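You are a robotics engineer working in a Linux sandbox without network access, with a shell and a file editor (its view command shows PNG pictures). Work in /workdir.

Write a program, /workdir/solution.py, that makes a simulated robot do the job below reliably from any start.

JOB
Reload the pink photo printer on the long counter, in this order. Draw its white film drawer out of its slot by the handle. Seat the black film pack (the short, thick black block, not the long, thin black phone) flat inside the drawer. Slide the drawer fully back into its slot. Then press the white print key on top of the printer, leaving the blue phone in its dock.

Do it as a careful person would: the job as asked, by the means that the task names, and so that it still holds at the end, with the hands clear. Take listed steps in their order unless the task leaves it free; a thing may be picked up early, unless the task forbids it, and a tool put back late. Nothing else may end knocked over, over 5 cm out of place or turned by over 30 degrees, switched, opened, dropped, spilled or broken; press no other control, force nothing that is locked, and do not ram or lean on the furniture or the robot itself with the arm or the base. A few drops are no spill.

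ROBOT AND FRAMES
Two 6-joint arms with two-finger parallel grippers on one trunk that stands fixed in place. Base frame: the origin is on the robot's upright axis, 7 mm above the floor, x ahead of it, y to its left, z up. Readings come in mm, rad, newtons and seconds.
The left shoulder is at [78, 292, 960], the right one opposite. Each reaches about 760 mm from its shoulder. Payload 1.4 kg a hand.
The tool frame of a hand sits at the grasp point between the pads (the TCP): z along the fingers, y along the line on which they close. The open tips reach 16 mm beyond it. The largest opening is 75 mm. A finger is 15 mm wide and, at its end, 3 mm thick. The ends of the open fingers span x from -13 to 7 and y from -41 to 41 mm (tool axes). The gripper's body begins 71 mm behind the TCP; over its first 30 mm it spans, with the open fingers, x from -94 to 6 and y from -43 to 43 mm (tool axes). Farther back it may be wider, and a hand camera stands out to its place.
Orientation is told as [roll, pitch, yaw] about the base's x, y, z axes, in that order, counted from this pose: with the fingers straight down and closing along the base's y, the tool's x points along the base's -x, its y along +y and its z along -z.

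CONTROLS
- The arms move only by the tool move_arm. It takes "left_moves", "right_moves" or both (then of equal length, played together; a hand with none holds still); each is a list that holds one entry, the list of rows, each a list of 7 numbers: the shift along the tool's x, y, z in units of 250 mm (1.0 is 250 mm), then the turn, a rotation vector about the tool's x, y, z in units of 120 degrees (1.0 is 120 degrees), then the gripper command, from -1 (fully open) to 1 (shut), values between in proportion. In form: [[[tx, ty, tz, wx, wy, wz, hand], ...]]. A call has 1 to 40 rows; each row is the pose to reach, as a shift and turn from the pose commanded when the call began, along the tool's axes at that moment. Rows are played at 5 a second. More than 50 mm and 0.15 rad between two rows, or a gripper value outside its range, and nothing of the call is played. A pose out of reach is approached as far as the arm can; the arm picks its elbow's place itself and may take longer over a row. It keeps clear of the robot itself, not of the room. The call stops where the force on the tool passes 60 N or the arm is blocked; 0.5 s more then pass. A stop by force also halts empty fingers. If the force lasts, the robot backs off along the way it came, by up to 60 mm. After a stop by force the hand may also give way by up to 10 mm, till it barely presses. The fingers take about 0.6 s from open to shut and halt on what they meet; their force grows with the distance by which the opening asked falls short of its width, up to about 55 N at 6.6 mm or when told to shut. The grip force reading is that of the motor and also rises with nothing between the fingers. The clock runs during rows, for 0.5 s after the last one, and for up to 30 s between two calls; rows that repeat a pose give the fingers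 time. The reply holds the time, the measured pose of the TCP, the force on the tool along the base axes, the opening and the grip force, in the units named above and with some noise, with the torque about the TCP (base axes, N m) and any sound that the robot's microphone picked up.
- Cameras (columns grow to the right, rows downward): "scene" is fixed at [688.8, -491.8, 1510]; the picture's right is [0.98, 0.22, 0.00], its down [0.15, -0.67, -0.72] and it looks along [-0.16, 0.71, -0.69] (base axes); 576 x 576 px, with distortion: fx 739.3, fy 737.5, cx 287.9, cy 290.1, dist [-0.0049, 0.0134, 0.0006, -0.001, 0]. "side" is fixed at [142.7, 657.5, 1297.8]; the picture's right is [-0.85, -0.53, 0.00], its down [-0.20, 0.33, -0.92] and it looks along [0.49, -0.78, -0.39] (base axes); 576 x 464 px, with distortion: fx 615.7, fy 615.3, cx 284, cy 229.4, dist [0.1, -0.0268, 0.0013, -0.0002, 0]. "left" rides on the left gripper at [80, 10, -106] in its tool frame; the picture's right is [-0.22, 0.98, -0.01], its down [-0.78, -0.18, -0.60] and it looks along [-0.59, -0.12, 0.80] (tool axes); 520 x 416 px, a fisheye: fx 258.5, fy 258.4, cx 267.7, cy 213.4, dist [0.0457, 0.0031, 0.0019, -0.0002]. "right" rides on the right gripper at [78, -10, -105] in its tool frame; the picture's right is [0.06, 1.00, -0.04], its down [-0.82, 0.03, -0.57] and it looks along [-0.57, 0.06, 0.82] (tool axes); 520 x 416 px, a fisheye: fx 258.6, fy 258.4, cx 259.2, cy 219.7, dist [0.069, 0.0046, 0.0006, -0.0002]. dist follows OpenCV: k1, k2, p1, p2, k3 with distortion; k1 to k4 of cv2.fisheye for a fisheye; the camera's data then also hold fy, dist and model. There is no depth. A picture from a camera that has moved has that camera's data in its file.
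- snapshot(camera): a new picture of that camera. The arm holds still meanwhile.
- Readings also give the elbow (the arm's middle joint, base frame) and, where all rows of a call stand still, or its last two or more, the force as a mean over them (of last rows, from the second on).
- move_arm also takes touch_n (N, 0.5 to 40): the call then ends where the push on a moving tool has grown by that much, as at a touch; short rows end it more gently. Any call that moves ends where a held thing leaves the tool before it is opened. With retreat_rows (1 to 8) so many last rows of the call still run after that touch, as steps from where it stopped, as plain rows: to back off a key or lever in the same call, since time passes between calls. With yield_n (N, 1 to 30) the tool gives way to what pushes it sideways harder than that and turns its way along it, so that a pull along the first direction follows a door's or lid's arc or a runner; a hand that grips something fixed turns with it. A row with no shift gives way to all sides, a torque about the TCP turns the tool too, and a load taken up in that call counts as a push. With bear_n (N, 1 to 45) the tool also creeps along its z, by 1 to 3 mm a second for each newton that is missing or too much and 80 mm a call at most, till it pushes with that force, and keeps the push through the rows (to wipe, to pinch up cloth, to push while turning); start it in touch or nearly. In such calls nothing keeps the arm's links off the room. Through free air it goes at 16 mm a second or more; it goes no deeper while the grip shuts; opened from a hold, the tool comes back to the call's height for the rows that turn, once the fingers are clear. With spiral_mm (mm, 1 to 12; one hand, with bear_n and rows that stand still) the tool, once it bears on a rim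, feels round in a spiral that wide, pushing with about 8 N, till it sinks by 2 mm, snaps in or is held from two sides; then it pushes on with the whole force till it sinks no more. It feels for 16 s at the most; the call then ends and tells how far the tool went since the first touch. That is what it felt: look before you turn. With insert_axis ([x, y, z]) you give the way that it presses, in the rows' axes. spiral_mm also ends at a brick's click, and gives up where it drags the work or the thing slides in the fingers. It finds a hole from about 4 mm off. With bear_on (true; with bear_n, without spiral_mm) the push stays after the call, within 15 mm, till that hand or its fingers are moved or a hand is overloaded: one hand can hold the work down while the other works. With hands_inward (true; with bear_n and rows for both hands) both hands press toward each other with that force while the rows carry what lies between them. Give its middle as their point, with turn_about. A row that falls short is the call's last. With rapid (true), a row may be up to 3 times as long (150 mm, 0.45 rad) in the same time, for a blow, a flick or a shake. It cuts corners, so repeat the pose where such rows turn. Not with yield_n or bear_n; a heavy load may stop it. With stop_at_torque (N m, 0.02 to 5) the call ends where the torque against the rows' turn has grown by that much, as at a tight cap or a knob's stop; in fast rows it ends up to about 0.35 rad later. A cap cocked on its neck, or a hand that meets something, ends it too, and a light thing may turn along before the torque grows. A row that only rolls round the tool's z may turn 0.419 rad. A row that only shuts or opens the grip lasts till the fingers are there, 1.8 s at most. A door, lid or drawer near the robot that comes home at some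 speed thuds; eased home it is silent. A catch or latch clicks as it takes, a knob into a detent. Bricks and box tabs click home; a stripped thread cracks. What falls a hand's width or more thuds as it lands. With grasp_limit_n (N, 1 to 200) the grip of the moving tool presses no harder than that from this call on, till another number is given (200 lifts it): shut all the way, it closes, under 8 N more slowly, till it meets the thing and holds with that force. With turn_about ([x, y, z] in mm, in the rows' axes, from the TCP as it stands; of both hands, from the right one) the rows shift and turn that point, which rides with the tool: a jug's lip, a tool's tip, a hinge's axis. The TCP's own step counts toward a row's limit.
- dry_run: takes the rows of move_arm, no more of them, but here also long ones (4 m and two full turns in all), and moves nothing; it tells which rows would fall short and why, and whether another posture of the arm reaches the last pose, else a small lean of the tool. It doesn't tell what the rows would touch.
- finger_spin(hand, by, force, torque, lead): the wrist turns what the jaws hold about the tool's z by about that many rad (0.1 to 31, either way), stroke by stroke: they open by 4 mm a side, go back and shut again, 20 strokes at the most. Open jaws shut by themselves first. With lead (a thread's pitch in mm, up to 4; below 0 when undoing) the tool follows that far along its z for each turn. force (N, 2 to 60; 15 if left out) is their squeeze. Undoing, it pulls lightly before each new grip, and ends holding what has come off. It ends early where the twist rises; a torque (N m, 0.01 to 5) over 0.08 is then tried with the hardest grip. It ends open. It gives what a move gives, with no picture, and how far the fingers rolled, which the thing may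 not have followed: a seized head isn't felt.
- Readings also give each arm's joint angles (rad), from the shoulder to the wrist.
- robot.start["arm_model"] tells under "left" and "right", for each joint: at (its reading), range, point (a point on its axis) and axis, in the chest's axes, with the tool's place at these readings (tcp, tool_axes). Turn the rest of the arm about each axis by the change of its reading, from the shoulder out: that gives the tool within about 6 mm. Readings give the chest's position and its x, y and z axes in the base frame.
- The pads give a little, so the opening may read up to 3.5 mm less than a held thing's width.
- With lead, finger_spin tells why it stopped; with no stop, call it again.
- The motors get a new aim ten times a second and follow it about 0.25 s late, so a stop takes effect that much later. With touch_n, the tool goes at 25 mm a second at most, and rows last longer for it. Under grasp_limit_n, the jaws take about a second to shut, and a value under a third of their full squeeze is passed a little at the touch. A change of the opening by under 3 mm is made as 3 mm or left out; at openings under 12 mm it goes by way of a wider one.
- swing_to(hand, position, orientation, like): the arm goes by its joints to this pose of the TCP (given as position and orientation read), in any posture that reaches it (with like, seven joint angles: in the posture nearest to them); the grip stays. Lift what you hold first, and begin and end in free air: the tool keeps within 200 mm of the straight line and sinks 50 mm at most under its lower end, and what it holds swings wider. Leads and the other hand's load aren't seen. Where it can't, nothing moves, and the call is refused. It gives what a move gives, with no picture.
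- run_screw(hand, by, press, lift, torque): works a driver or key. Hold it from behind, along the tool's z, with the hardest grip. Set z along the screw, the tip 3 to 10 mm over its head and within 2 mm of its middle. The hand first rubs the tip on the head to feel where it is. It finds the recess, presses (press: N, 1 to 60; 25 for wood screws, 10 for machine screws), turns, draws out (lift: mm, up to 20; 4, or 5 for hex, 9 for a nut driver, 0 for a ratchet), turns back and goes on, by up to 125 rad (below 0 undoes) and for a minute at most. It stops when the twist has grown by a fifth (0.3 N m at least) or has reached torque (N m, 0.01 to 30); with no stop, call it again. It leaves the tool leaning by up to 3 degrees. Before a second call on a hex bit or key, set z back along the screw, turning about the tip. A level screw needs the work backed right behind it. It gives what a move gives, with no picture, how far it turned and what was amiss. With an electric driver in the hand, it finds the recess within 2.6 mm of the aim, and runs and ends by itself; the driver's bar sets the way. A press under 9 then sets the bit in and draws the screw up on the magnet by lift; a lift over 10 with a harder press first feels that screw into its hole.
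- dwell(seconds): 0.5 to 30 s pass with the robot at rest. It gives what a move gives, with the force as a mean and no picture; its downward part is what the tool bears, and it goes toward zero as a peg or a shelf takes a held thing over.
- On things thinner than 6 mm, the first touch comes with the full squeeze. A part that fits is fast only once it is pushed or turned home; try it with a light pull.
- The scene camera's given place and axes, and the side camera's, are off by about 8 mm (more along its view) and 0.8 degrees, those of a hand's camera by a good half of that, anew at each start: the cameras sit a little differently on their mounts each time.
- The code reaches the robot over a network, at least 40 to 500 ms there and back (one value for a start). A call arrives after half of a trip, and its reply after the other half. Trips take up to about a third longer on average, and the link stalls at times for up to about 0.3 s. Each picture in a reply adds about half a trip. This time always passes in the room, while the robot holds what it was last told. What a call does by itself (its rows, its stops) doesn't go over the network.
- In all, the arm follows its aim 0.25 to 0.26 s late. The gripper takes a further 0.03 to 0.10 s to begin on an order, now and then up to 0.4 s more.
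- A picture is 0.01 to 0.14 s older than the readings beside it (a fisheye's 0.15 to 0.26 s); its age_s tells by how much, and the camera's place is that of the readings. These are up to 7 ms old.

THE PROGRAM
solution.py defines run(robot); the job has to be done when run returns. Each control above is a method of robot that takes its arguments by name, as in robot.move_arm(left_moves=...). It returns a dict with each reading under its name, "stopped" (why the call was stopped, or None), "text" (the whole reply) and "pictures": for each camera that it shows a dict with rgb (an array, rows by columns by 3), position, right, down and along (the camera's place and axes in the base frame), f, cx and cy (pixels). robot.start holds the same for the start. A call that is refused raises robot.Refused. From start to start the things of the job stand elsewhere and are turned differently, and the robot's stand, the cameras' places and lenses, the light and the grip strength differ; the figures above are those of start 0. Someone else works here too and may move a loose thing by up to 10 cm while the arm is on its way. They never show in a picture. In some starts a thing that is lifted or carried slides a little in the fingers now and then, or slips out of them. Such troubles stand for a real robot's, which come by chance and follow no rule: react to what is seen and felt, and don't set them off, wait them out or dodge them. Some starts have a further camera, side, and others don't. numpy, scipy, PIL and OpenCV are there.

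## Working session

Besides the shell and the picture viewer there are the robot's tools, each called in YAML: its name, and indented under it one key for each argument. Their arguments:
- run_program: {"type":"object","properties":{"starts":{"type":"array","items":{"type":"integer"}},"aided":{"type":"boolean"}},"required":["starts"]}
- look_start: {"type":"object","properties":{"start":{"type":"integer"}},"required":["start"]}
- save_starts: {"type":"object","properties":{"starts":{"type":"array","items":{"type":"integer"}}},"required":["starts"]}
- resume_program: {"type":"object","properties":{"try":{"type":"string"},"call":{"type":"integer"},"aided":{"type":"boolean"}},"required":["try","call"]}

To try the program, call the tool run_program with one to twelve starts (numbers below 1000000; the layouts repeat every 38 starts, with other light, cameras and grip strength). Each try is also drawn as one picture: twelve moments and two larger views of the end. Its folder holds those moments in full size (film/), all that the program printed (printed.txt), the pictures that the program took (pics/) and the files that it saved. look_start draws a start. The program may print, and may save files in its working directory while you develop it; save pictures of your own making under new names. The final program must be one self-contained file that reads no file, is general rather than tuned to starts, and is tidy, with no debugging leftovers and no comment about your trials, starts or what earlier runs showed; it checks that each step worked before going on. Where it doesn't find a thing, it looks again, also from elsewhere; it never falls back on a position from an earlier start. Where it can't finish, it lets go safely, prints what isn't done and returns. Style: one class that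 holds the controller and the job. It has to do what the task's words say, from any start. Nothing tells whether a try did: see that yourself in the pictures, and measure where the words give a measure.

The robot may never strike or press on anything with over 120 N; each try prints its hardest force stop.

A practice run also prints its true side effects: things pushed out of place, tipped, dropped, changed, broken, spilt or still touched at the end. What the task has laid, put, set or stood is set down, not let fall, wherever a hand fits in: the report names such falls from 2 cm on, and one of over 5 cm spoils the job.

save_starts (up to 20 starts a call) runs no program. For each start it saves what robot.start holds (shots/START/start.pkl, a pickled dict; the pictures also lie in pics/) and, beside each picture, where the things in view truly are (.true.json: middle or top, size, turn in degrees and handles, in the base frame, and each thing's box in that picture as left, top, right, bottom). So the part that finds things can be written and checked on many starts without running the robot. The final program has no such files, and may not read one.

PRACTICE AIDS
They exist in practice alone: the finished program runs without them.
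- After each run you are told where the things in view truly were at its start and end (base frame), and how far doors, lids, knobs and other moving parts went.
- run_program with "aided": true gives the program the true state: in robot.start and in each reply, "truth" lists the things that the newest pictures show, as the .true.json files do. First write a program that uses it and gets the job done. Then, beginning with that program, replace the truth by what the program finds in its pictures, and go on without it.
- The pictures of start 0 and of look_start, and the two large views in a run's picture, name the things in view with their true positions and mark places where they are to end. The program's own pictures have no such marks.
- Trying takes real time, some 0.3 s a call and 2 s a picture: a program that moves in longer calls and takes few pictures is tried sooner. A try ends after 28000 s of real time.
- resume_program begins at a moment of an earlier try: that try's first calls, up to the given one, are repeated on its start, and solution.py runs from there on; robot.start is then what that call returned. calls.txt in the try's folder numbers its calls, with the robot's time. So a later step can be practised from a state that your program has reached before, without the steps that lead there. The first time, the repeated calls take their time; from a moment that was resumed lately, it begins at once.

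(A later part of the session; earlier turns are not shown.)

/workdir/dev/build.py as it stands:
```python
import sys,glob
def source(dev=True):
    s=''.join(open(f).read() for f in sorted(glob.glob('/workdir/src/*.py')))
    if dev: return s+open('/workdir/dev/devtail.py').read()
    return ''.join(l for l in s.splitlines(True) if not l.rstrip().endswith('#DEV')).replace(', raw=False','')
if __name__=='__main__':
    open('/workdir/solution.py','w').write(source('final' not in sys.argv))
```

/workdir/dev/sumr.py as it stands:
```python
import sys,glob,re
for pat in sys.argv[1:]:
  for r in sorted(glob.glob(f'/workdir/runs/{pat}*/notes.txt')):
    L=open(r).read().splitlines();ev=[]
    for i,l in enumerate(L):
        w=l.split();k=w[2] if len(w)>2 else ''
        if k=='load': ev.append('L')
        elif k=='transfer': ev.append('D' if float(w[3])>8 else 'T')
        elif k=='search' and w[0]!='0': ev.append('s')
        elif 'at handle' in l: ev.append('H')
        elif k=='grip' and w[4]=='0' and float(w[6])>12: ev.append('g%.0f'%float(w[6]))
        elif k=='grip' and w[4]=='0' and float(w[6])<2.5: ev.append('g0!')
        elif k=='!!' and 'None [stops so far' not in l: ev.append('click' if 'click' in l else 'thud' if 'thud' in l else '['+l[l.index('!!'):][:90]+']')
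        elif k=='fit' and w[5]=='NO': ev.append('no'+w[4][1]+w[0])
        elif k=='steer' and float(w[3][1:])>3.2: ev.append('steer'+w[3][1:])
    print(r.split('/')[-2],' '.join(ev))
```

View /workdir/runs/052_start29/film.png

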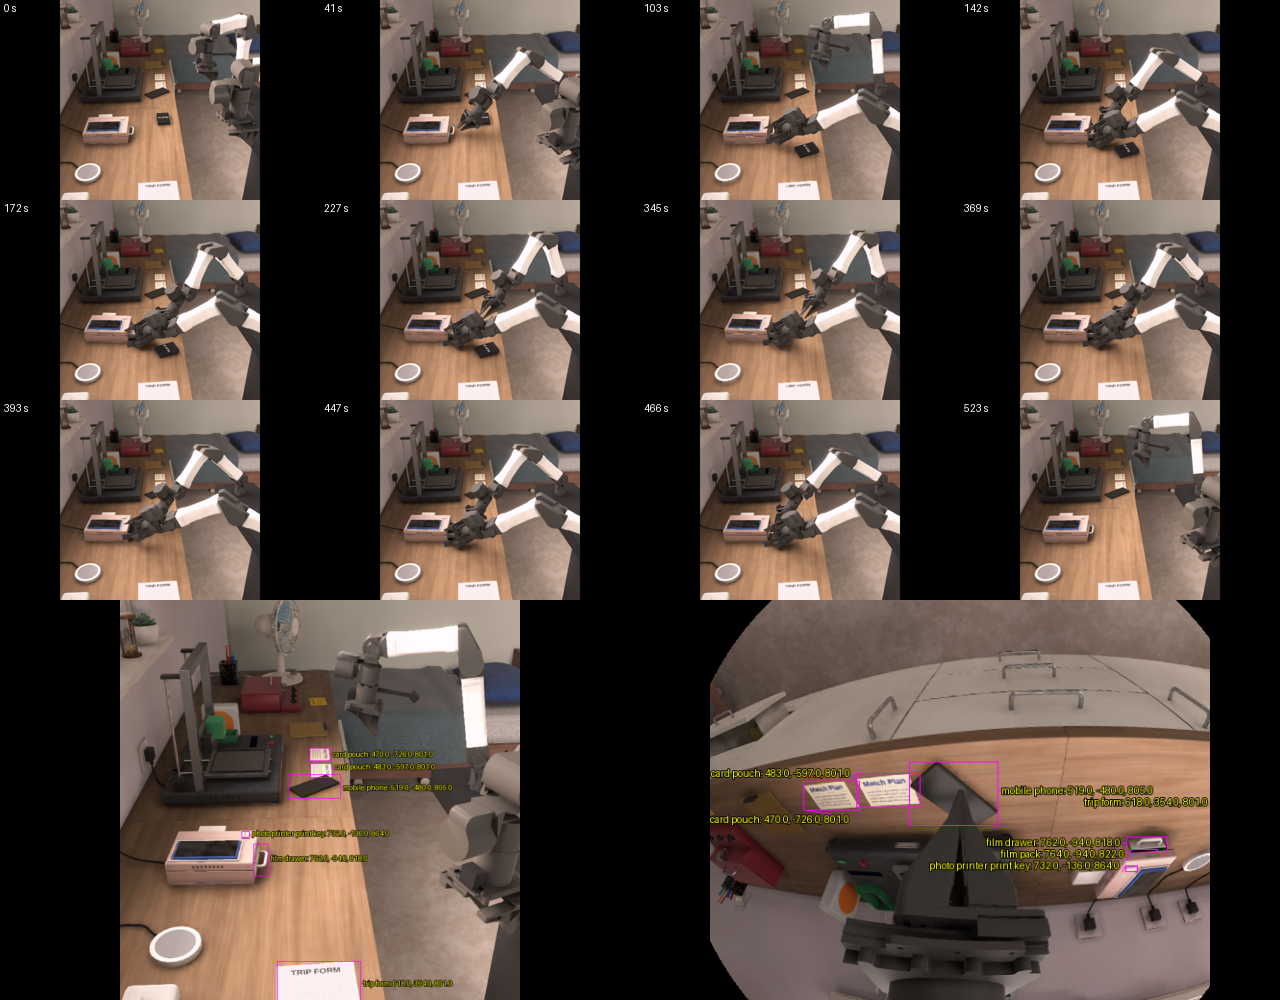

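```bash
cd /workdir; sed -n 56,68p runs/052_start28/calls.txt | tr '\n' ';'; ls runs/052_start28/pics | grep png | sed 's/.png//g' | sed -n 22,40p | tr '\n' ' '; cd dev; python3 build.py
```

```text
56 89.4 s snapshot;57 91.0 s move_arm;58 91.2 s snapshot;59 93.4 s move_arm;60 96.1 s move_arm;61 97.9 s move_arm;62 101.6 s move_arm;63 102.5 s swing_to;64 103.5 s swing_to;65 105.0 s move_arm;66 105.3 s snapshot;67 105.7 s snapshot;68 107.6 s snapshot;046_scene 047_right 049_scene 050_right 052_scene 053_right 058_right 061_right 066_right 068_right 078_right 079_right 080_scene 083_right 085_right 087_right 090_right 092_right 099_right 
```

run_program:
  starts: [29,20,26]

```text
start 29: the program ran to its end; ended at 523 s after 278 calls; force stops 0; side effects: none; picture: runs/053_start29/film.png
truly, at the start (base frame, mm): film drawer middle [761.0, -83.0, 818.0], slid to 0.0 (shut 0.0, open 110.0); film pack middle [527.0, -177.0, 809.0], turned -3.0 degrees; photo printer print key middle [733.0, -126.0, 864.0], slid to -0.0 (shut 0.0, open 3.0); trip form middle [618.0, 354.0, 801.0], its own corners [[699.0, 454.0, 801.0], [551.0, 464.0, 801.0], [537.0, 255.0, 801.0], [685.0, 245.0, 801.0]], 100% lying open; mobile phone middle [519.0, -480.0, 805.0], turned 121.0 degrees
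truly, at the end (base frame, mm): film drawer middle [765.0, -87.0, 818.0], slid to 0.0 (shut 0.0, open 110.0); film pack middle [770.0, -88.0, 822.0], turned -97.0 degrees; photo printer print key middle [736.0, -130.0, 864.0], slid to -0.0 (shut 0.0, open 3.0); mobile phone middle [519.0, -480.0, 805.0], turned 121.0 degrees; card pouch middle [483.0, -597.0, 801.0], turned 84.0 degrees; trip form middle [618.0, 354.0, 801.0], its own corners [[699.0, 454.0, 801.0], [551.0, 464.0, 801.0], [537.0, 255.0, 801.0], [685.0, 245.0, 801.0]], 100% lying open; card pouch middle [470.0, -726.0, 801.0], turned 84.0 degrees; paper stack middle [664.0, 611.0, 807.0], turned -11.0 degrees; printer bed middle [745.0, -568.0, 861.0], slid to 0.0 (shut -50.0, open 65.0)
truly, parts that move: film drawer slides from 0 (shut) to 110 (open) mm: 0 at the start, 0 to 110 on the way, 0 at the end; photo printer print key slides from 0 (shut) to 3 (open) mm: -0 at the start, -0 to 3 on the way, -0 at the end; second counter top drawer slides from 0 (shut) to 448 (open) mm: 0 at the start, 0 to 0 on the way, 0 at the end; printer bed slides from -50 (shut) to 65 (open) mm: 0 at the start, 0 to 0 on the way, 0 at the end; laminator switch slides from 0 (shut) to 12 (open) mm: 0 at the start, 0 to 0 on the way, 0 at the end; filament printer switch slides from 0 (shut) to 12 (open) mm: 0 at the start, 0 to 0 on the way, 0 at the end; printer gantry slides from 0 (shut) to 66 (open) mm: 0.1 at the start, 0.1 to 0.1 on the way, 0.1 at the end
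Done: find the printer and the pack
Done: draw out the drawer
Done: seat the film pack
Done: shut the drawer
Done: press the print key
calls 278 pics 127 cpu 34 P [709.6 -79.3 800.4 -7.6] out 0.01 K drawer [56.9 0.00 22.0] [0.00 -0.00 0.00]

start 20: the program ran to its end; ended at 385 s after 214 calls; force stops 0; side effects: none; picture: runs/053_start20/film.png
truly, at the start (base frame, mm): film drawer middle [779.0, 51.0, 820.0], slid to 0.0 (shut 0.0, open 110.0); film pack middle [652.0, -185.0, 812.0], turned -10.0 degrees; film drawer top [783.0, 51.0, 816.0], turned -88.0 degrees; photo printer print key middle [757.0, 4.0, 866.0], slid to -0.0 (shut 0.0, open 3.0)
truly, at the end (base frame, mm): film drawer middle [783.0, 52.0, 820.0], slid to 0.0 (shut 0.0, open 110.0); film pack middle [785.0, 53.0, 825.0], turned -90.0 degrees; film drawer top [786.0, 52.0, 816.0], turned -91.0 degrees; photo printer print key middle [759.0, 6.0, 866.0], slid to -0.0 (shut 0.0, open 3.0); trip form middle [576.0, 463.0, 803.0], its own corners [[642.0, 574.0, 803.0], [495.0, 563.0, 803.0], [510.0, 353.0, 803.0], [658.0, 364.0, 803.0]], 100% lying open; mobile phone middle [595.0, -385.0, 807.0], turned 77.0 degrees; card pouch middle [576.0, -497.0, 803.0], turned 92.0 degrees; card pouch middle [581.0, -627.0, 803.0], turned 92.0 degrees; paper stack middle [586.0, 724.0, 808.0], turned -3.0 degrees
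truly, parts that move: film drawer slides from 0 (shut) to 110 (open) mm: 0 at the start, 0 to 110 on the way, 0 at the end; photo printer print key slides from 0 (shut) to 3 (open) mm: -0 at the start, -0 to 2.4 on the way, -0 at the end; second counter top drawer slides from 0 (shut) to 448 (open) mm: 0 at the start, 0 to 0 on the way, 0 at the end; printer bed slides from -50 (shut) to 65 (open) mm: 0 at the start, 0 to 0 on the way, 0 at the end; print head slides from -65 (shut) to 80 (open) mm: 0 at the start, 0 to 0 on the way, 0 at the end; printer gantry slides from 0 (shut) to 66 (open) mm: 0.1 at the start, 0.1 to 0.1 on the way, 0.1 at the end; filament printer switch slides from 0 (shut) to 12 (open) mm: 0 at the start, 0 to 0 on the way, 0 at the end
Done: find the printer and the pack
Done: draw out the drawer
Done: seat the film pack
Done: shut the drawer
Done: press the print key
calls 214 pics 97 cpu 32 P [725.2 55.2 806.4 -1.2] out 0.66 K drawer [57.0 -0.00 22.0] [0.00 -0.00 0.00]

start 26: the program ran to its end; ended at 428 s after 275 calls; force stops 0; side effects: none; picture: runs/053_start26/film.png
truly, at the start (base frame, mm): film drawer middle [772.0, 90.0, 816.0], slid to 0.0 (shut 0.0, open 110.0); film pack middle [521.0, 89.0, 808.0], turned -15.0 degrees; photo printer print key middle [750.0, 44.0, 863.0], slid to -0.0 (shut 0.0, open 3.0)
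truly, at the end (base frame, mm): film drawer middle [779.0, 84.0, 816.0], slid to 0.0 (shut 0.0, open 110.0); film pack middle [782.0, 83.0, 821.0], turned 85.0 degrees; film drawer top [782.0, 84.0, 812.0], turned -95.0 degrees; photo printer print key middle [751.0, 40.0, 863.0], slid to -0.0 (shut 0.0, open 3.0); card pouch middle [561.0, -455.0, 800.0], turned 91.0 degrees; mobile phone middle [582.0, -327.0, 804.0], turned 89.0 degrees; trip form middle [575.0, 506.0, 800.0], its own corners [[643.0, 615.0, 799.0], [495.0, 606.0, 800.0], [508.0, 396.0, 799.0], [655.0, 405.0, 800.0]], 100% lying open; card pouch middle [564.0, -585.0, 800.0], turned 91.0 degrees
truly, parts that move: film drawer slides from 0 (shut) to 110 (open) mm: 0 at the start, 0 to 110 on the way, 0 at the end; photo printer print key slides from 0 (shut) to 3 (open) mm: -0 at the start, -0 to 3 on the way, -0 at the end; printer bed slides from -50 (shut) to 65 (open) mm: 0 at the start, 0 to 0 on the way, 0 at the end; print head slides from -65 (shut) to 80 (open) mm: 0 at the start, 0 to 0 on the way, 0 at the end; second counter top drawer slides from 0 (shut) to 448 (open) mm: 0 at the start, 0 to 0 on the way, 0 at the end; printer gantry slides from 0 (shut) to 66 (open) mm: 0.1 at the start, 0.1 to 0.1 on the way, 0.1 at the end
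Done: find the printer and the pack
Done: draw out the drawer
Done: seat the film pack
Done: shut the drawer
Done: press the print key
calls 275 pics 124 cpu 37 P [729.2 86.3 804.2 -5.2] out 0.41 K drawer [57.0 0.00 22.0] [-0.00 0.00 0.00]
```

```bash
cd /workdir; cp final_052.py solution.py; cd dev; python3 sumr.py 053; cd ..; for s in 29 20 26; do echo "== $s"; grep "haul\|at handle" runs/053_start$s/notes.txt | awk '{if($3=="at")printf "\n%s:",$1; else printf " (F%s s%s o%s)",$5,$9,$11}'; echo; grep ' touch ' runs/053_start$s/notes.txt | tail -1;  grep 's key ' runs/053_start$s/notes.txt | cut -d' ' -f4- | sed 's/heard: //g' | tr '\n' ';'; echo; done
```

```text
053_start20 noe0 noi0 D T g64 s s H s s s s H L g64 H thud click
053_start26 T noa11 noa12 s T g64 noa25 H T g63 noa59 H L g63 H H H click
053_start29 H s s s T g63 H H L g63 H H thud click
== 29

12: (F1.5 s-2.0 o0.24)
56: (F5.8 s-3.4 o1.7) (F8.0 s-4.0 o8.2) (F9.5 s-4.2 o17.3) (F10.1 s-4.6 o27.3) (F10.2 s-5.0 o36.9) (F10.7 s-5.1 o46.8) (F10.7 s-5.3 o57.5) (F10.7 s-5.1 o69.0) (F10.8 s-5.2 o78.3) (F11.1 s-5.3 o91.2) (F10.2 s-5.6 o101.4) (F3 s-1.1 o101.1)
120: (F10.5 s-0.69 o105.3) (F9.5 s-1.00 o110.0)
180: (F9.5 s1.5 o98.2) (F8.5 s2.0 o95.1) (F9.8 s2.6 o87.3) (F10.7 s3.0 o77.3) (F11.0 s3.6 o66.8) (F10.7 s3.7 o57.0) (F11.3 s3.9 o44.7) (F10.4 s4.5 o34.2) (F10.3 s5.1 o24.0) (F10.1 s5.7 o15.6) (F3 s2.1 o15.5)
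237: (F10.9 s3.6 o13.8) (F11.4 s3.9 o5.2) (F11.5 s5.2 o1.0) (F12.3 s7.0 o0.73)
261 488s touch 1.1 right 52.0
1 [-0.19 0.98 1.5] ;2.5 [-0.68 0.54 -0.42] ;4.5 [-1.2 1.6 -3.0] click;7 [-1.7 1.2 -3.6] click;10 [-2.3 0.35 -4.7] click;
== 20

43: (F1.5 s-0.11 o6.4) (F4.0 s-0.23 o28.0)
78: (F5.3 s0.10 o39.1) (F5.5 s0.15 o49.5) (F5.8 s0.22 o60.6) (F5.6 s0.28 o71.5) (F5.7 s0.29 o81.7) (F5.7 s0.25 o93.4) (F5.4 s0.32 o104.8) (F5.1 s0.23 o110.0)
148: (F5.1 s0.23 o99.2) (F3.5 s0.39 o88.7) (F3.9 s0.65 o78.4) (F4.0 s0.72 o68.4) (F4.0 s0.74 o58.1) (F4.2 s0.96 o47.5) (F4.3 s1.2 o36.4) (F4.1 s1.2 o25.8) (F4.5 s1.3 o16.5) (F5.3 s1.4 o6.3) (F5.5 s2.7 o0.43)
193 344s touch 1.9 left 70.0
1 [-0.12 -0.50 -0.12] ;2.5 [0.66 0.77 -0.69] ;4.5 [0.39 -0.08 -1.6] ;7 [-0.84 -1.00 -2.9] ;10 [-1.8 -0.61 -5.0] ;14 [-2.3 -0.24 -8.8] ;18 [-3.3 -0.36 -11.5] click;22 [-3.2 -0.66 -11.5] click;
== 26

38: (F1.5 s-1.9 o0.44)
78: (F5.6 s-0.12 o4.3) (F8.5 s-0.17 o11.9) (F10.0 s-0.28 o21.6) (F10.4 s-0.43 o32.0) (F10.6 s-0.59 o42.8) (F10.7 s-0.66 o54.3) (F10.5 s-0.65 o65.0) (F10.4 s-0.68 o75.8) (F10.4 s-0.69 o87.0) (F10.2 s-0.65 o98.4) (F10.0 s-0.64 o104.4) (F10.6 s-0.85 o110.0)
159: (F10.6 s3.9 o109.4) (F11.4 s4.2 o99.4) (F11.6 s5.4 o89.9) (F11.7 s5.4 o79.4) (F12.0 s5.7 o69.2) (F3 s0.54 o68.8)
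200: (F12.2 s2.8 o64.1) (F12.1 s4.4 o55.5) (F12.5 s4.6 o45.2) (F12.8 s5.1 o34.4) (F12.7 s5.3 o24.2) (F12.9 s5.3 o13.3) (F12.9 s5.6 o3.9) (F3 s0.24 o3.7)
246: (F12.7 s2.7 o3.2) (F12.5 s4.7 o0.38)
264 407s touch 0.41 left 56.0
1 [0.16 -0.77 -1.4] click;2.5 [-0.38 2.2 -1.2] click;4.5 [-1.4 -1.00 -3.5] click;
```

```bash
cd /workdir/dev && python3 build.py final && cd .. && cmp solution.py runs/052_start20/solution.py && echo identical
```

```text
identical
```

run_program:
  starts: [30,31,32,33,34,35,36,37,59,67]

```text
start 30: the simulator could not run this start; take another

start 31: the simulator could not run this start; take another

start 32: the simulator could not run this start; take another

start 33: the simulator could not run this start; take another

start 34: the simulator could not run this start; take another

start 35: the simulator could not run this start; take another

start 36: the simulator could not run this start; take another

start 37: the simulator could not run this start; take another

start 59: the simulator could not run this start; take another

start 67: the program ran to its end; ended at 191 s after 113 calls; force stops 0; side effects: none; picture: runs/054_start67/film.png
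truly, at the start (base frame, mm): film drawer middle [761.0, -83.0, 818.0], slid to 0.0 (shut 0.0, open 110.0); film pack middle [527.0, -177.0, 809.0], turned -3.0 degrees; photo printer print key middle [733.0, -126.0, 864.0], slid to -0.0 (shut 0.0, open 3.0); mobile phone middle [519.0, -480.0, 805.0], turned 121.0 degrees
truly, at the end (base frame, mm): film drawer middle [763.0, -83.0, 818.0], slid to 0.0 (shut 0.0, open 110.0); film pack middle [767.0, -83.0, 822.0], turned -97.0 degrees; photo printer print key middle [735.0, -126.0, 864.0], slid to -0.0 (shut 0.0, open 3.0); mobile phone middle [519.0, -480.0, 805.0], turned 121.0 degrees; card pouch middle [483.0, -597.0, 801.0], turned 84.0 degrees; trip form middle [618.0, 354.0, 801.0], its own corners [[699.0, 454.0, 801.0], [551.0, 464.0, 801.0], [537.0, 255.0, 801.0], [685.0, 245.0, 801.0]], 100% lying open; card pouch middle [470.0, -726.0, 801.0], turned 84.0 degrees; paper stack middle [664.0, 611.0, 807.0], turned -11.0 degrees
truly, parts that move: film drawer slides from 0 (shut) to 110 (open) mm: 0 at the start, 0 to 109.3 on the way, 0 at the end; photo printer print key slides from 0 (shut) to 3 (open) mm: -0 at the start, -0 to 3 on the way, -0 at the end; second counter top drawer slides from 0 (shut) to 448 (open) mm: 0 at the start, 0 to 0 on the way, 0 at the end; printer bed slides from -50 (shut) to 65 (open) mm: 0 at the start, 0 to 0 on the way, 0 at the end; printer gantry slides from 0 (shut) to 66 (open) mm: 0.1 at the start, 0.1 to 0.1 on the way, 0.1 at the end; print head slides from -65 (shut) to 80 (open) mm: 0 at the start, 0 to 0 on the way, 0 at the end
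Done: find the printer and the pack
Done: draw out the drawer
Done: seat the film pack
Done: shut the drawer
Done: press the print key
```

```bash
cd /workdir && cmp solution.py final_052.py && echo same && wc solution.py && python3 -m py_compile solution.py && ls runs | tail -15
```

```text
same
 1313  8282 69806 solution.py
052_start28
052_start29
053_start20
053_start26
053_start29
054_start30
054_start31
054_start32
054_start33
054_start34
054_start35
054_start36
054_start37
054_start59
054_start67
```

run_program:
  starts: [30,31,32,33]

```text
start 30: the program ran to its end; ended at 160 s after 111 calls; force stops 0; side effects: none; picture: runs/055_start30/film.png
truly, at the start (base frame, mm): film drawer middle [765.0, 107.0, 821.0], slid to 0.0 (shut 0.0, open 110.0); film pack middle [558.0, -60.0, 813.0], turned 60.0 degrees; photo printer print key middle [745.0, 59.0, 868.0], slid to -0.0 (shut 0.0, open 3.0); mobile phone middle [606.0, -329.0, 809.0], turned 108.0 degrees; card pouch middle [596.0, -453.0, 804.0], turned 96.0 degrees; card pouch middle [609.0, -582.0, 804.0], turned 96.0 degrees
truly, at the end (base frame, mm): film drawer middle [766.0, 107.0, 821.0], slid to 0.0 (shut 0.0, open 110.0); film pack middle [768.0, 108.0, 826.0], turned 95.0 degrees; film drawer top [769.0, 108.0, 817.0], turned -85.0 degrees; photo printer print key middle [746.0, 60.0, 868.0], slid to -0.0 (shut 0.0, open 3.0); trip form middle [536.0, 506.0, 804.0], its own corners [[595.0, 620.0, 804.0], [449.0, 600.0, 804.0], [477.0, 392.0, 804.0], [624.0, 412.0, 805.0]], 100% lying open; card pouch middle [596.0, -453.0, 804.0], turned 96.0 degrees; mobile phone middle [606.0, -329.0, 809.0], turned 108.0 degrees; card pouch middle [609.0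, -582.0, 804.0], turned 96.0 degrees
truly, parts that move: film drawer slides from 0 (shut) to 110 (open) mm: 0 at the start, 0 to 110 on the way, 0 at the end; photo printer print key slides from 0 (shut) to 3 (open) mm: -0 at the start, -0 to 3 on the way, -0 at the end; printer bed slides from -50 (shut) to 65 (open) mm: 0 at the start, 0 to 0 on the way, 0 at the end; second counter top drawer slides from 0 (shut) to 448 (open) mm: 0 at the start, 0 to 0 on the way, 0 at the end
Done: find the printer and the pack
Done: draw out the drawer
Done: seat the film pack
Done: shut the drawer
Done: press the print key

start 31: the program ran to its end; ended at 342 s after 226 calls; force stops 0; side effects: none; picture: runs/055_start31/film.png
truly, at the start (base frame, mm): film drawer middle [771.0, -33.0, 809.0], slid to 0.0 (shut 0.0, open 110.0); film pack middle [591.0, -241.0, 801.0], turned -85.0 degrees; photo printer print key middle [745.0, -78.0, 855.0], slid to -0.0 (shut 0.0, open 3.0); trip form middle [604.0, 395.0, 792.0], its own corners [[680.0, 499.0, 792.0], [532.0, 501.0, 792.0], [529.0, 291.0, 792.0], [677.0, 290.0, 792.0]], 100% lying open; mobile phone middle [549.0, -440.0, 796.0], turned 65.0 degrees
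truly, at the end (base frame, mm): film drawer middle [769.0, -44.0, 809.0], slid to 0.0 (shut 0.0, open 110.0); film pack middle [771.0, -43.0, 814.0], turned -95.0 degrees; photo printer print key middle [743.0, -88.0, 855.0], slid to -0.0 (shut 0.0, open 3.0); mobile phone middle [549.0, -440.0, 796.0], turned 65.0 degrees; card pouch middle [522.0, -562.0, 792.0], turned 87.0 degrees; trip form middle [604.0, 395.0, 792.0], its own corners [[680.0, 499.0, 792.0], [532.0, 501.0, 792.0], [529.0, 291.0, 792.0], [677.0, 290.0, 792.0]], 100% lying open; card pouch middle [516.0, -692.0, 792.0], turned 87.0 degrees; paper stack middle [636.0, 654.0, 798.0], turned -8.0 degrees
truly, parts that move: film drawer slides from 0 (shut) to 110 (open) mm: 0 at the start, 0 to 110 on the way, 0 at the end; photo printer print key slides from 0 (shut) to 3 (open) mm: -0 at the start, -0 to 3 on the way, -0 at the end; second counter top drawer slides from 0 (shut) to 448 (open) mm: 0 at the start, 0 to 0 on the way, 0 at the end; printer bed slides from -50 (shut) to 65 (open) mm: 0 at the start, 0 to 0 on the way, 0 at the end; print head slides from -65 (shut) to 80 (open) mm: 0 at the start, 0 to 0 on the way, 0 at the end; printer gantry slides from 0 (shut) to 66 (open) mm: 0.1 at the start, 0.1 to 0.1 on the way, 0.1 at the end; laminator switch slides from 0 (shut) to 12 (open) mm: 0 at the start, 0 to 0 on the way, 0 at the end; filament printer switch slides from 0 (shut) to 12 (open) mm: 0 at the start, 0 to 0 on the way, 0 at the end
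Done: find the printer and the pack
Done: draw out the drawer
Done: seat the film pack
Done: shut the drawer
Done: press the print key

start 32: the program ran to its end; ended at 192 s after 132 calls; force stops 0; side effects: none; picture: runs/055_start32/film.png
truly, at the start (base frame, mm): film drawer middle [781.0, 23.0, 822.0], slid to 0.0 (shut 0.0, open 110.0); film pack middle [639.0, 10.0, 814.0], turned -22.0 degrees; photo printer print key middle [757.0, -23.0, 868.0], slid to -0.0 (shut 0.0, open 3.0); mobile phone middle [582.0, -386.0, 809.0], turned 57.0 degrees; card pouch middle [559.0, -518.0, 805.0], turned 90.0 degrees; card pouch middle [560.0, -648.0, 805.0], turned 90.0 degrees; second counter top drawer middle [713.0, -217.0, 613.0], slid to 0.0 (shut 0.0, open 448.0)
truly, at the end (base frame, mm): film drawer middle [781.0, 24.0, 822.0], slid to 0.0 (shut 0.0, open 110.0); film pack middle [782.0, 24.0, 827.0], turned -91.0 degrees; photo printer print key middle [757.0, -22.0, 868.0], slid to -0.0 (shut 0.0, open 3.0); mobile phone middle [582.0, -386.0, 809.0], turned 57.0 degrees; card pouch middle [559.0, -518.0, 805.0], turned 90.0 degrees; trip form middle [591.0, 442.0, 805.0], its own corners [[661.0, 550.0, 805.0], [513.0, 544.0, 805.0], [522.0, 334.0, 805.0], [669.0, 340.0, 805.0]], 100% lying open; card pouch middle [560.0, -648.0, 805.0], turned 90.0 degrees
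truly, parts that move: film drawer slides from 0 (shut) to 110 (open) mm: 0 at the start, 0 to 110 on the way, 0 at the end; photo printer print key slides from 0 (shut) to 3 (open) mm: -0 at the start, -0 to 3 on the way, -0 at the end; second counter top drawer slides from 0 (shut) to 448 (open) mm: 0 at the start, 0 to 0 on the way, 0 at the end; printer gantry slides from 0 (shut) to 66 (open) mm: 0.1 at the start, 0.1 to 0.1 on the way, 0.1 at the end; printer bed slides from -50 (shut) to 65 (open) mm: 0 at the start, 0 to 0 on the way, 0 at the end; print head slides from -65 (shut) to 80 (open) mm: 0 at the start, 0 to 0 on the way, 0 at the end
Done: find the printer and the pack
Done: draw out the drawer
Done: seat the film pack
Done: shut the drawer
Done: press the print key

start 33: the program ran to its end; ended at 183 s after 117 calls; force stops 0; side effects: none; picture: runs/055_start33/film.png
truly, at the start (base frame, mm): film drawer middle [761.0, 67.0, 821.0], slid to 0.0 (shut 0.0, open 110.0); film pack middle [663.0, -136.0, 813.0], turned 101.0 degrees; photo printer print key middle [741.0, 20.0, 867.0], slid to -0.0 (shut 0.0, open 3.0)
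truly, at the end (base frame, mm): film drawer middle [762.0, 68.0, 821.0], slid to 0.0 (shut 0.0, open 110.0); film pack middle [765.0, 69.0, 826.0], turned 94.0 degrees; film drawer top [766.0, 68.0, 817.0], turned -87.0 degrees; photo printer print key middle [742.0, 20.0, 867.0], slid to -0.0 (shut 0.0, open 3.0); trip form middle [540.0, 470.0, 804.0], its own corners [[601.0, 583.0, 804.0], [454.0, 566.0, 804.0], [479.0, 357.0, 804.0], [626.0, 375.0, 804.0]], 100% lying open; mobile phone middle [588.0, -362.0, 808.0], turned 123.0 degrees; card pouch middle [582.0, -490.0, 804.0], turned 95.0 degrees; card pouch middle [593.0, -619.0, 804.0], turned 95.0 degrees; paper stack middle [538.0, 731.0, 810.0], turned 0.0 degrees
truly, parts that move: film drawer slides from 0 (shut) to 110 (open) mm: 0 at the start, 0 to 110 on the way, 0 at the end; photo printer print key slides from 0 (shut) to 3 (open) mm: -0 at the start, -0 to 3 on the way, -0 at the end; second counter top drawer slides from 0 (shut) to 448 (open) mm: 0 at the start, 0 to 0 on the way, 0 at the end; printer bed slides from -50 (shut) to 65 (open) mm: 0 at the start, 0 to 0 on the way, 0 at the end; printer gantry slides from 0 (shut) to 66 (open) mm: 0.1 at the start, 0.1 to 0.1 on the way, 0.1 at the end; print head slides from -65 (shut) to 80 (open) mm: 0 at the start, 0 to 0 on the way, 0 at the end; second counter middle drawer slides from 0 (shut) to 448 (open) mm: 0 at the start, 0 to 0 on the way, 0 at the end
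Done: find the printer and the pack
Done: draw out the drawer
Done: seat the film pack
Done: shut the drawer
Done: press the print key
```

run_program:
  starts: [34,35,36,37]

```text
start 34: the program ran to its end; ended at 167 s after 111 calls; force stops 0; side effects: none; picture: runs/056_start34/film.png
truly, at the start (base frame, mm): film drawer middle [776.0, 85.0, 823.0], slid to 0.0 (shut 0.0, open 110.0); film pack middle [521.0, -78.0, 815.0], turned 27.0 degrees; film drawer top [780.0, 85.0, 819.0], turned -90.0 degrees; photo printer print key middle [753.0, 39.0, 869.0], slid to -0.0 (shut 0.0, open 3.0); mobile phone middle [579.0, -349.0, 810.0], turned 80.0 degrees; card pouch middle [557.0, -458.0, 806.0], turned 91.0 degrees; card pouch middle [558.0, -588.0, 806.0], turned 91.0 degrees; filament printer switch middle [721.0, -571.0, 857.0], slid to 0.0 (shut 0.0, open 12.0); printer bed middle [814.0, -400.0, 866.0], slid to 0.0 (shut -50.0, open 65.0); second counter top drawer middle [710.0, -156.0, 614.0], slid to 0.0 (shut 0.0, open 448.0)
truly, at the end (base frame, mm): film drawer middle [778.0, 85.0, 823.0], slid to 0.0 (shut 0.0, open 110.0); film pack middle [779.0, 85.0, 828.0], turned 90.0 degrees; film drawer top [781.0, 85.0, 819.0], turned -91.0 degrees; photo printer print key middle [754.0, 39.0, 869.0], slid to -0.0 (shut 0.0, open 3.0); card pouch middle [557.0, -458.0, 806.0], turned 91.0 degrees; mobile phone middle [579.0, -349.0, 810.0], turned 80.0 degrees; trip form middle [585.0, 503.0, 806.0], its own corners [[654.0, 611.0, 806.0], [506.0, 604.0, 806.0], [516.0, 394.0, 806.0], [663.0, 401.0, 806.0]], 100% lying open; card pouch middle [558.0, -588.0, 806.0], turned 91.0 degrees; filament printer switch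 middle [721.0, -571.0, 857.0], slid to 0.0 (shut 0.0, open 12.0)
truly, parts that move: film drawer slides from 0 (shut) to 110 (open) mm: 0 at the start, 0 to 110 on the way, 0 at the end; photo printer print key slides from 0 (shut) to 3 (open) mm: -0 at the start, -0 to 3 on the way, -0 at the end; filament printer switch slides from 0 (shut) to 12 (open) mm: 0 at the start, 0 to 0 on the way, 0 at the end; printer bed slides from -50 (shut) to 65 (open) mm: 0 at the start, 0 to 0 on the way, 0 at the end; second counter top drawer slides from 0 (shut) to 448 (open) mm: 0 at the start, 0 to 0 on the way, 0 at the end
Done: find the printer and the pack
Done: draw out the drawer
Done: seat the film pack
Done: shut the drawer
Done: press the print key

start 35: the program ran to its end; ended at 164 s after 117 calls; force stops 0; side effects: none; picture: runs/056_start35/film.png
truly, at the start (base frame, mm): film drawer middle [768.0, -19.0, 808.0], slid to 0.0 (shut 0.0, open 110.0); film pack middle [598.0, -55.0, 800.0], turned 137.0 degrees; film drawer top [772.0, -20.0, 804.0], turned -93.0 degrees; photo printer print key middle [742.0, -64.0, 854.0], slid to -0.0 (shut 0.0, open 3.0); mobile phone middle [544.0, -425.0, 795.0], turned 63.0 degrees
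truly, at the end (base frame, mm): film drawer middle [769.0, -19.0, 808.0], slid to 0.0 (shut 0.0, open 110.0); film pack middle [769.0, -20.0, 813.0], turned 87.0 degrees; film drawer top [773.0, -19.0, 804.0], turned -93.0 degrees; photo printer print key middle [743.0, -64.0, 854.0], slid to -0.0 (shut 0.0, open 3.0); mobile phone middle [544.0, -425.0, 795.0], turned 63.0 degrees; card pouch middle [560.0, -564.0, 791.0], turned 92.0 degrees; trip form middle [599.0, 408.0, 791.0], its own corners [[674.0, 513.0, 791.0], [526.0, 514.0, 791.0], [524.0, 304.0, 791.0], [672.0, 303.0, 791.0]], 100% lying open; card pouch middle [519.0, -650.0, 792.0], turned 80.0 degrees; paper stack middle [630.0, 667.0, 797.0], turned -7.0 degrees; filament printer switch middle [678.0, -671.0, 842.0], slid to 0.0 (shut 0.0, open 12.0)
truly, parts that move: film drawer slides from 0 (shut) to 110 (open) mm: 0 at the start, 0 to 110 on the way, 0 at the end; photo printer print key slides from 0 (shut) to 3 (open) mm: -0 at the start, -0 to 3 on the way, -0 at the end; second counter top drawer slides from 0 (shut) to 448 (open) mm: 80.2 at the start, 80.2 to 80.2 on the way, 80.2 at the end; filament printer switch slides from 0 (shut) to 12 (open) mm: 0 at the start, 0 to 0 on the way, 0 at the end
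Done: find the printer and the pack
Done: draw out the drawer
Done: seat the film pack
Done: shut the drawer
Done: press the print key

start 36: the program ran to its end; ended at 223 s after 123 calls; force stops 0; side effects: none; picture: runs/056_start36/film.png
truly, at the start (base frame, mm): film drawer middle [783.0, 143.0, 823.0], slid to 0.0 (shut 0.0, open 110.0); film pack middle [645.0, -82.0, 815.0], turned -38.0 degrees; film drawer top [787.0, 143.0, 819.0], turned -85.0 degrees; photo printer print key middle [764.0, 95.0, 869.0], slid to -0.0 (shut 0.0, open 3.0); mobile phone middle [617.0, -286.0, 810.0], turned 56.0 degrees; card pouch middle [609.0, -415.0, 806.0], turned 95.0 degrees; card pouch middle [621.0, -545.0, 806.0], turned 95.0 degrees; filament printer switch middle [782.0, -515.0, 857.0], slid to 0.0 (shut 0.0, open 12.0)
truly, at the end (base frame, mm): film drawer middle [784.0, 143.0, 823.0], slid to 0.0 (shut 0.0, open 110.0); film pack middle [787.0, 143.0, 828.0], turned -86.0 degrees; film drawer top [788.0, 144.0, 819.0], turned -86.0 degrees; photo printer print key middle [764.0, 96.0, 869.0], slid to -0.0 (shut 0.0, open 3.0); trip form middle [559.0, 544.0, 806.0], its own corners [[619.0, 658.0, 806.0], [472.0, 639.0, 806.0], [499.0, 431.0, 806.0], [645.0, 449.0, 806.0]], 100% lying open; card pouch middle [609.0, -415.0, 806.0], turned 95.0 degrees; mobile phone middle [617.0, -286.0, 810.0], turned 56.0 degrees; card pouch middle [621.0, -545.0, 806.0], turned 95.0 degrees
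truly, parts that move: film drawer slides from 0 (shut) to 110 (open) mm: 0 at the start, 0 to 110 on the way, 0 at the end; photo printer print key slides from 0 (shut) to 3 (open) mm: -0 at the start, -0 to 3 on the way, -0 at the end; filament printer switch slides from 0 (shut) to 12 (open) mm: 0 at the start, 0 to 0 on the way, 0 at the end; printer bed slides from -50 (shut) to 65 (open) mm: 0 at the start, 0 to 0 on the way, 0 at the end; second counter top drawer slides from 0 (shut) to 448 (open) mm: 0 at the start, 0 to 0 on the way, 0 at the end; print head slides from -65 (shut) to 80 (open) mm: 0 at the start, 0 to 0 on the way, 0 at the end; printer gantry slides from 0 (shut) to 66 (open) mm: 0.1 at the start, 0.1 to 0.1 on the way, 0.1 at the end; second counter middle drawer slides from 0 (shut) to 448 (open) mm: 0 at the start, 0 to 0 on the way, 0 at the end
Done: find the printer and the pack
Done: draw out the drawer
Done: seat the film pack
Done: shut the drawer
Done: press the print key

start 37: the program ran to its end; ended at 181 s after 107 calls; force stops 0; side effects: none; picture: runs/056_start37/film.png
truly, at the start (base frame, mm): film drawer middle [782.0, -64.0, 822.0], slid to 0.0 (shut 0.0, open 110.0); film pack middle [605.0, -193.0, 814.0], turned 77.0 degrees; film drawer top [786.0, -65.0, 818.0], turned -96.0 degrees; photo printer print key middle [755.0, -108.0, 868.0], slid to -0.0 (shut 0.0, open 3.0); mobile phone middle [544.0, -464.0, 809.0], turned 111.0 degrees; trip form middle [633.0, 370.0, 805.0], its own corners [[712.0, 471.0, 805.0], [564.0, 479.0, 805.0], [553.0, 269.0, 805.0], [701.0, 262.0, 805.0]], 100% lying open
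truly, at the end (base frame, mm): film drawer middle [783.0, -65.0, 822.0], slid to 0.0 (shut 0.0, open 110.0); film pack middle [786.0, -64.0, 827.0], turned 85.0 degrees; film drawer top [787.0, -65.0, 818.0], turned -96.0 degrees; photo printer print key middle [755.0, -108.0, 868.0], slid to -0.0 (shut 0.0, open 3.0); mobile phone middle [544.0, -464.0, 809.0], turned 111.0 degrees; card pouch middle [512.0, -583.0, 805.0], turned 85.0 degrees; trip form middle [633.0, 370.0, 805.0], its own corners [[712.0, 471.0, 805.0], [564.0, 479.0, 805.0], [553.0, 269.0, 805.0], [701.0, 262.0, 805.0]], 100% lying open; card pouch middle [500.0, -712.0, 805.0], turned 85.0 degrees; paper stack middle [675.0, 628.0, 811.0], turned -10.0 degrees
truly, parts that move: film drawer slides from 0 (shut) to 110 (open) mm: 0 at the start, 0 to 110 on the way, 0 at the end; photo printer print key slides from 0 (shut) to 3 (open) mm: -0 at the start, -0 to 3 on the way, -0 at the end; second counter top drawer slides from 0 (shut) to 448 (open) mm: 0 at the start, 0 to 0 on the way, 0 at the end; printer bed slides from -50 (shut) to 65 (open) mm: 0 at the start, 0 to 0 on the way, 0 at the end; printer gantry slides from 0 (shut) to 66 (open) mm: 0.1 at the start, 0.1 to 0.1 on the way, 0.1 at the end
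Done: find the printer and the pack
Done: draw out the drawer
Done: seat the film pack
Done: shut the drawer
Done: press the print key
```

View /workdir/runs/055_start31/film.png

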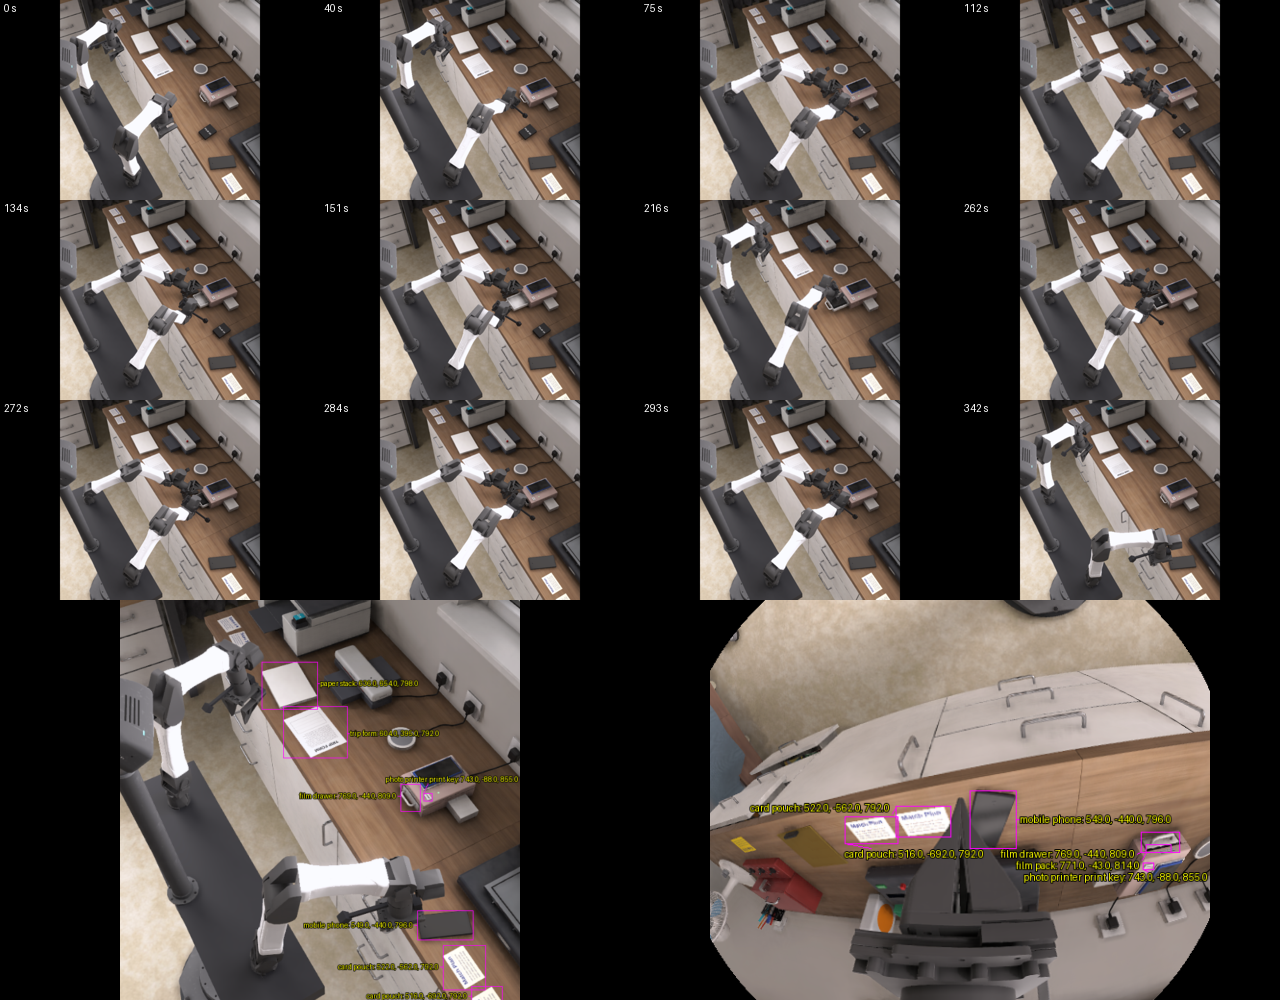

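```bash
cd /workdir && for s in 30 31 32 33; do echo "== $s"; grep -v 'move_arm$\|snapshot$' runs/055_start$s/calls.txt; cat runs/055_start$s/printed.txt; done; ls runs/055_start31 runs/055_start31/pics | head -120
```

```text
== 30
Done: find the printer and the pack
Done: draw out the drawer
Done: seat the film pack
Done: shut the drawer
Done: press the print key
== 31
Done: find the printer and the pack
Done: draw out the drawer
Done: seat the film pack
Done: shut the drawer
Done: press the print key
== 32
Done: find the printer and the pack
Done: draw out the drawer
Done: seat the film pack
Done: shut the drawer
Done: press the print key
== 33
Done: find the printer and the pack
Done: draw out the drawer
Done: seat the film pack
Done: shut the drawer
Done: press the print key
runs/055_start31:
calls.txt
film
film.png
pics
printed.txt
solution.py

runs/055_start31/pics:
000_left.json
000_left.png
000_right.json
000_right.png
000_scene.json
000_scene.png
000_side.json
000_side.png
002_right.json
002_right.png
005_left.json
005_left.png
009_scene.json
009_scene.png
010_right.json
010_right.png
011_right.json
011_right.png
013_right.json
013_right.png
018_scene.json
018_scene.png
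020_scene.json
020_scene.png
021_right.json
021_right.png
024_scene.json
024_scene.png
025_right.json
025_right.png
028_right.json
028_right.png
029_scene.json
029_scene.png
032_right.json
032_right.png
033_scene.json
033_scene.png
034_right.json
034_right.png
039_left.json
039_left.png
041_left.json
041_left.png
043_left.json
043_left.png
048_scene.json
048_scene.png
049_right.json
049_right.png
050_right.json
050_right.png
052_right.json
052_right.png
053_right.json
053_right.png
054_scene.json
054_scene.png
055_scene.json
055_scene.png
059_left.json
059_left.png
061_left.json
061_left.png
064_left.json
064_left.png
066_left.json
066_left.png
070_scene.json
070_scene.png
071_right.json
071_right.png
072_right.json
072_right.png
074_right.json
074_right.png
079_scene.json
079_scene.png
081_scene.json
081_scene.png
082_right.json
082_right.png
084_scene.json
084_scene.png
085_right.json
085_right.png
087_scene.json
087_scene.png
088_right.json
088_right.png
090_scene.json
090_scene.png
091_right.json
091_right.png
093_scene.json
093_scene.png
094_right.json
094_right.png
096_scene.json
096_scene.png
097_right.json
097_right.png
099_scene.json
099_scene.png
100_right.json
100_right.png
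102_scene.json
102_scene.png
103_right.json
103_right.png
105_scene.json
```

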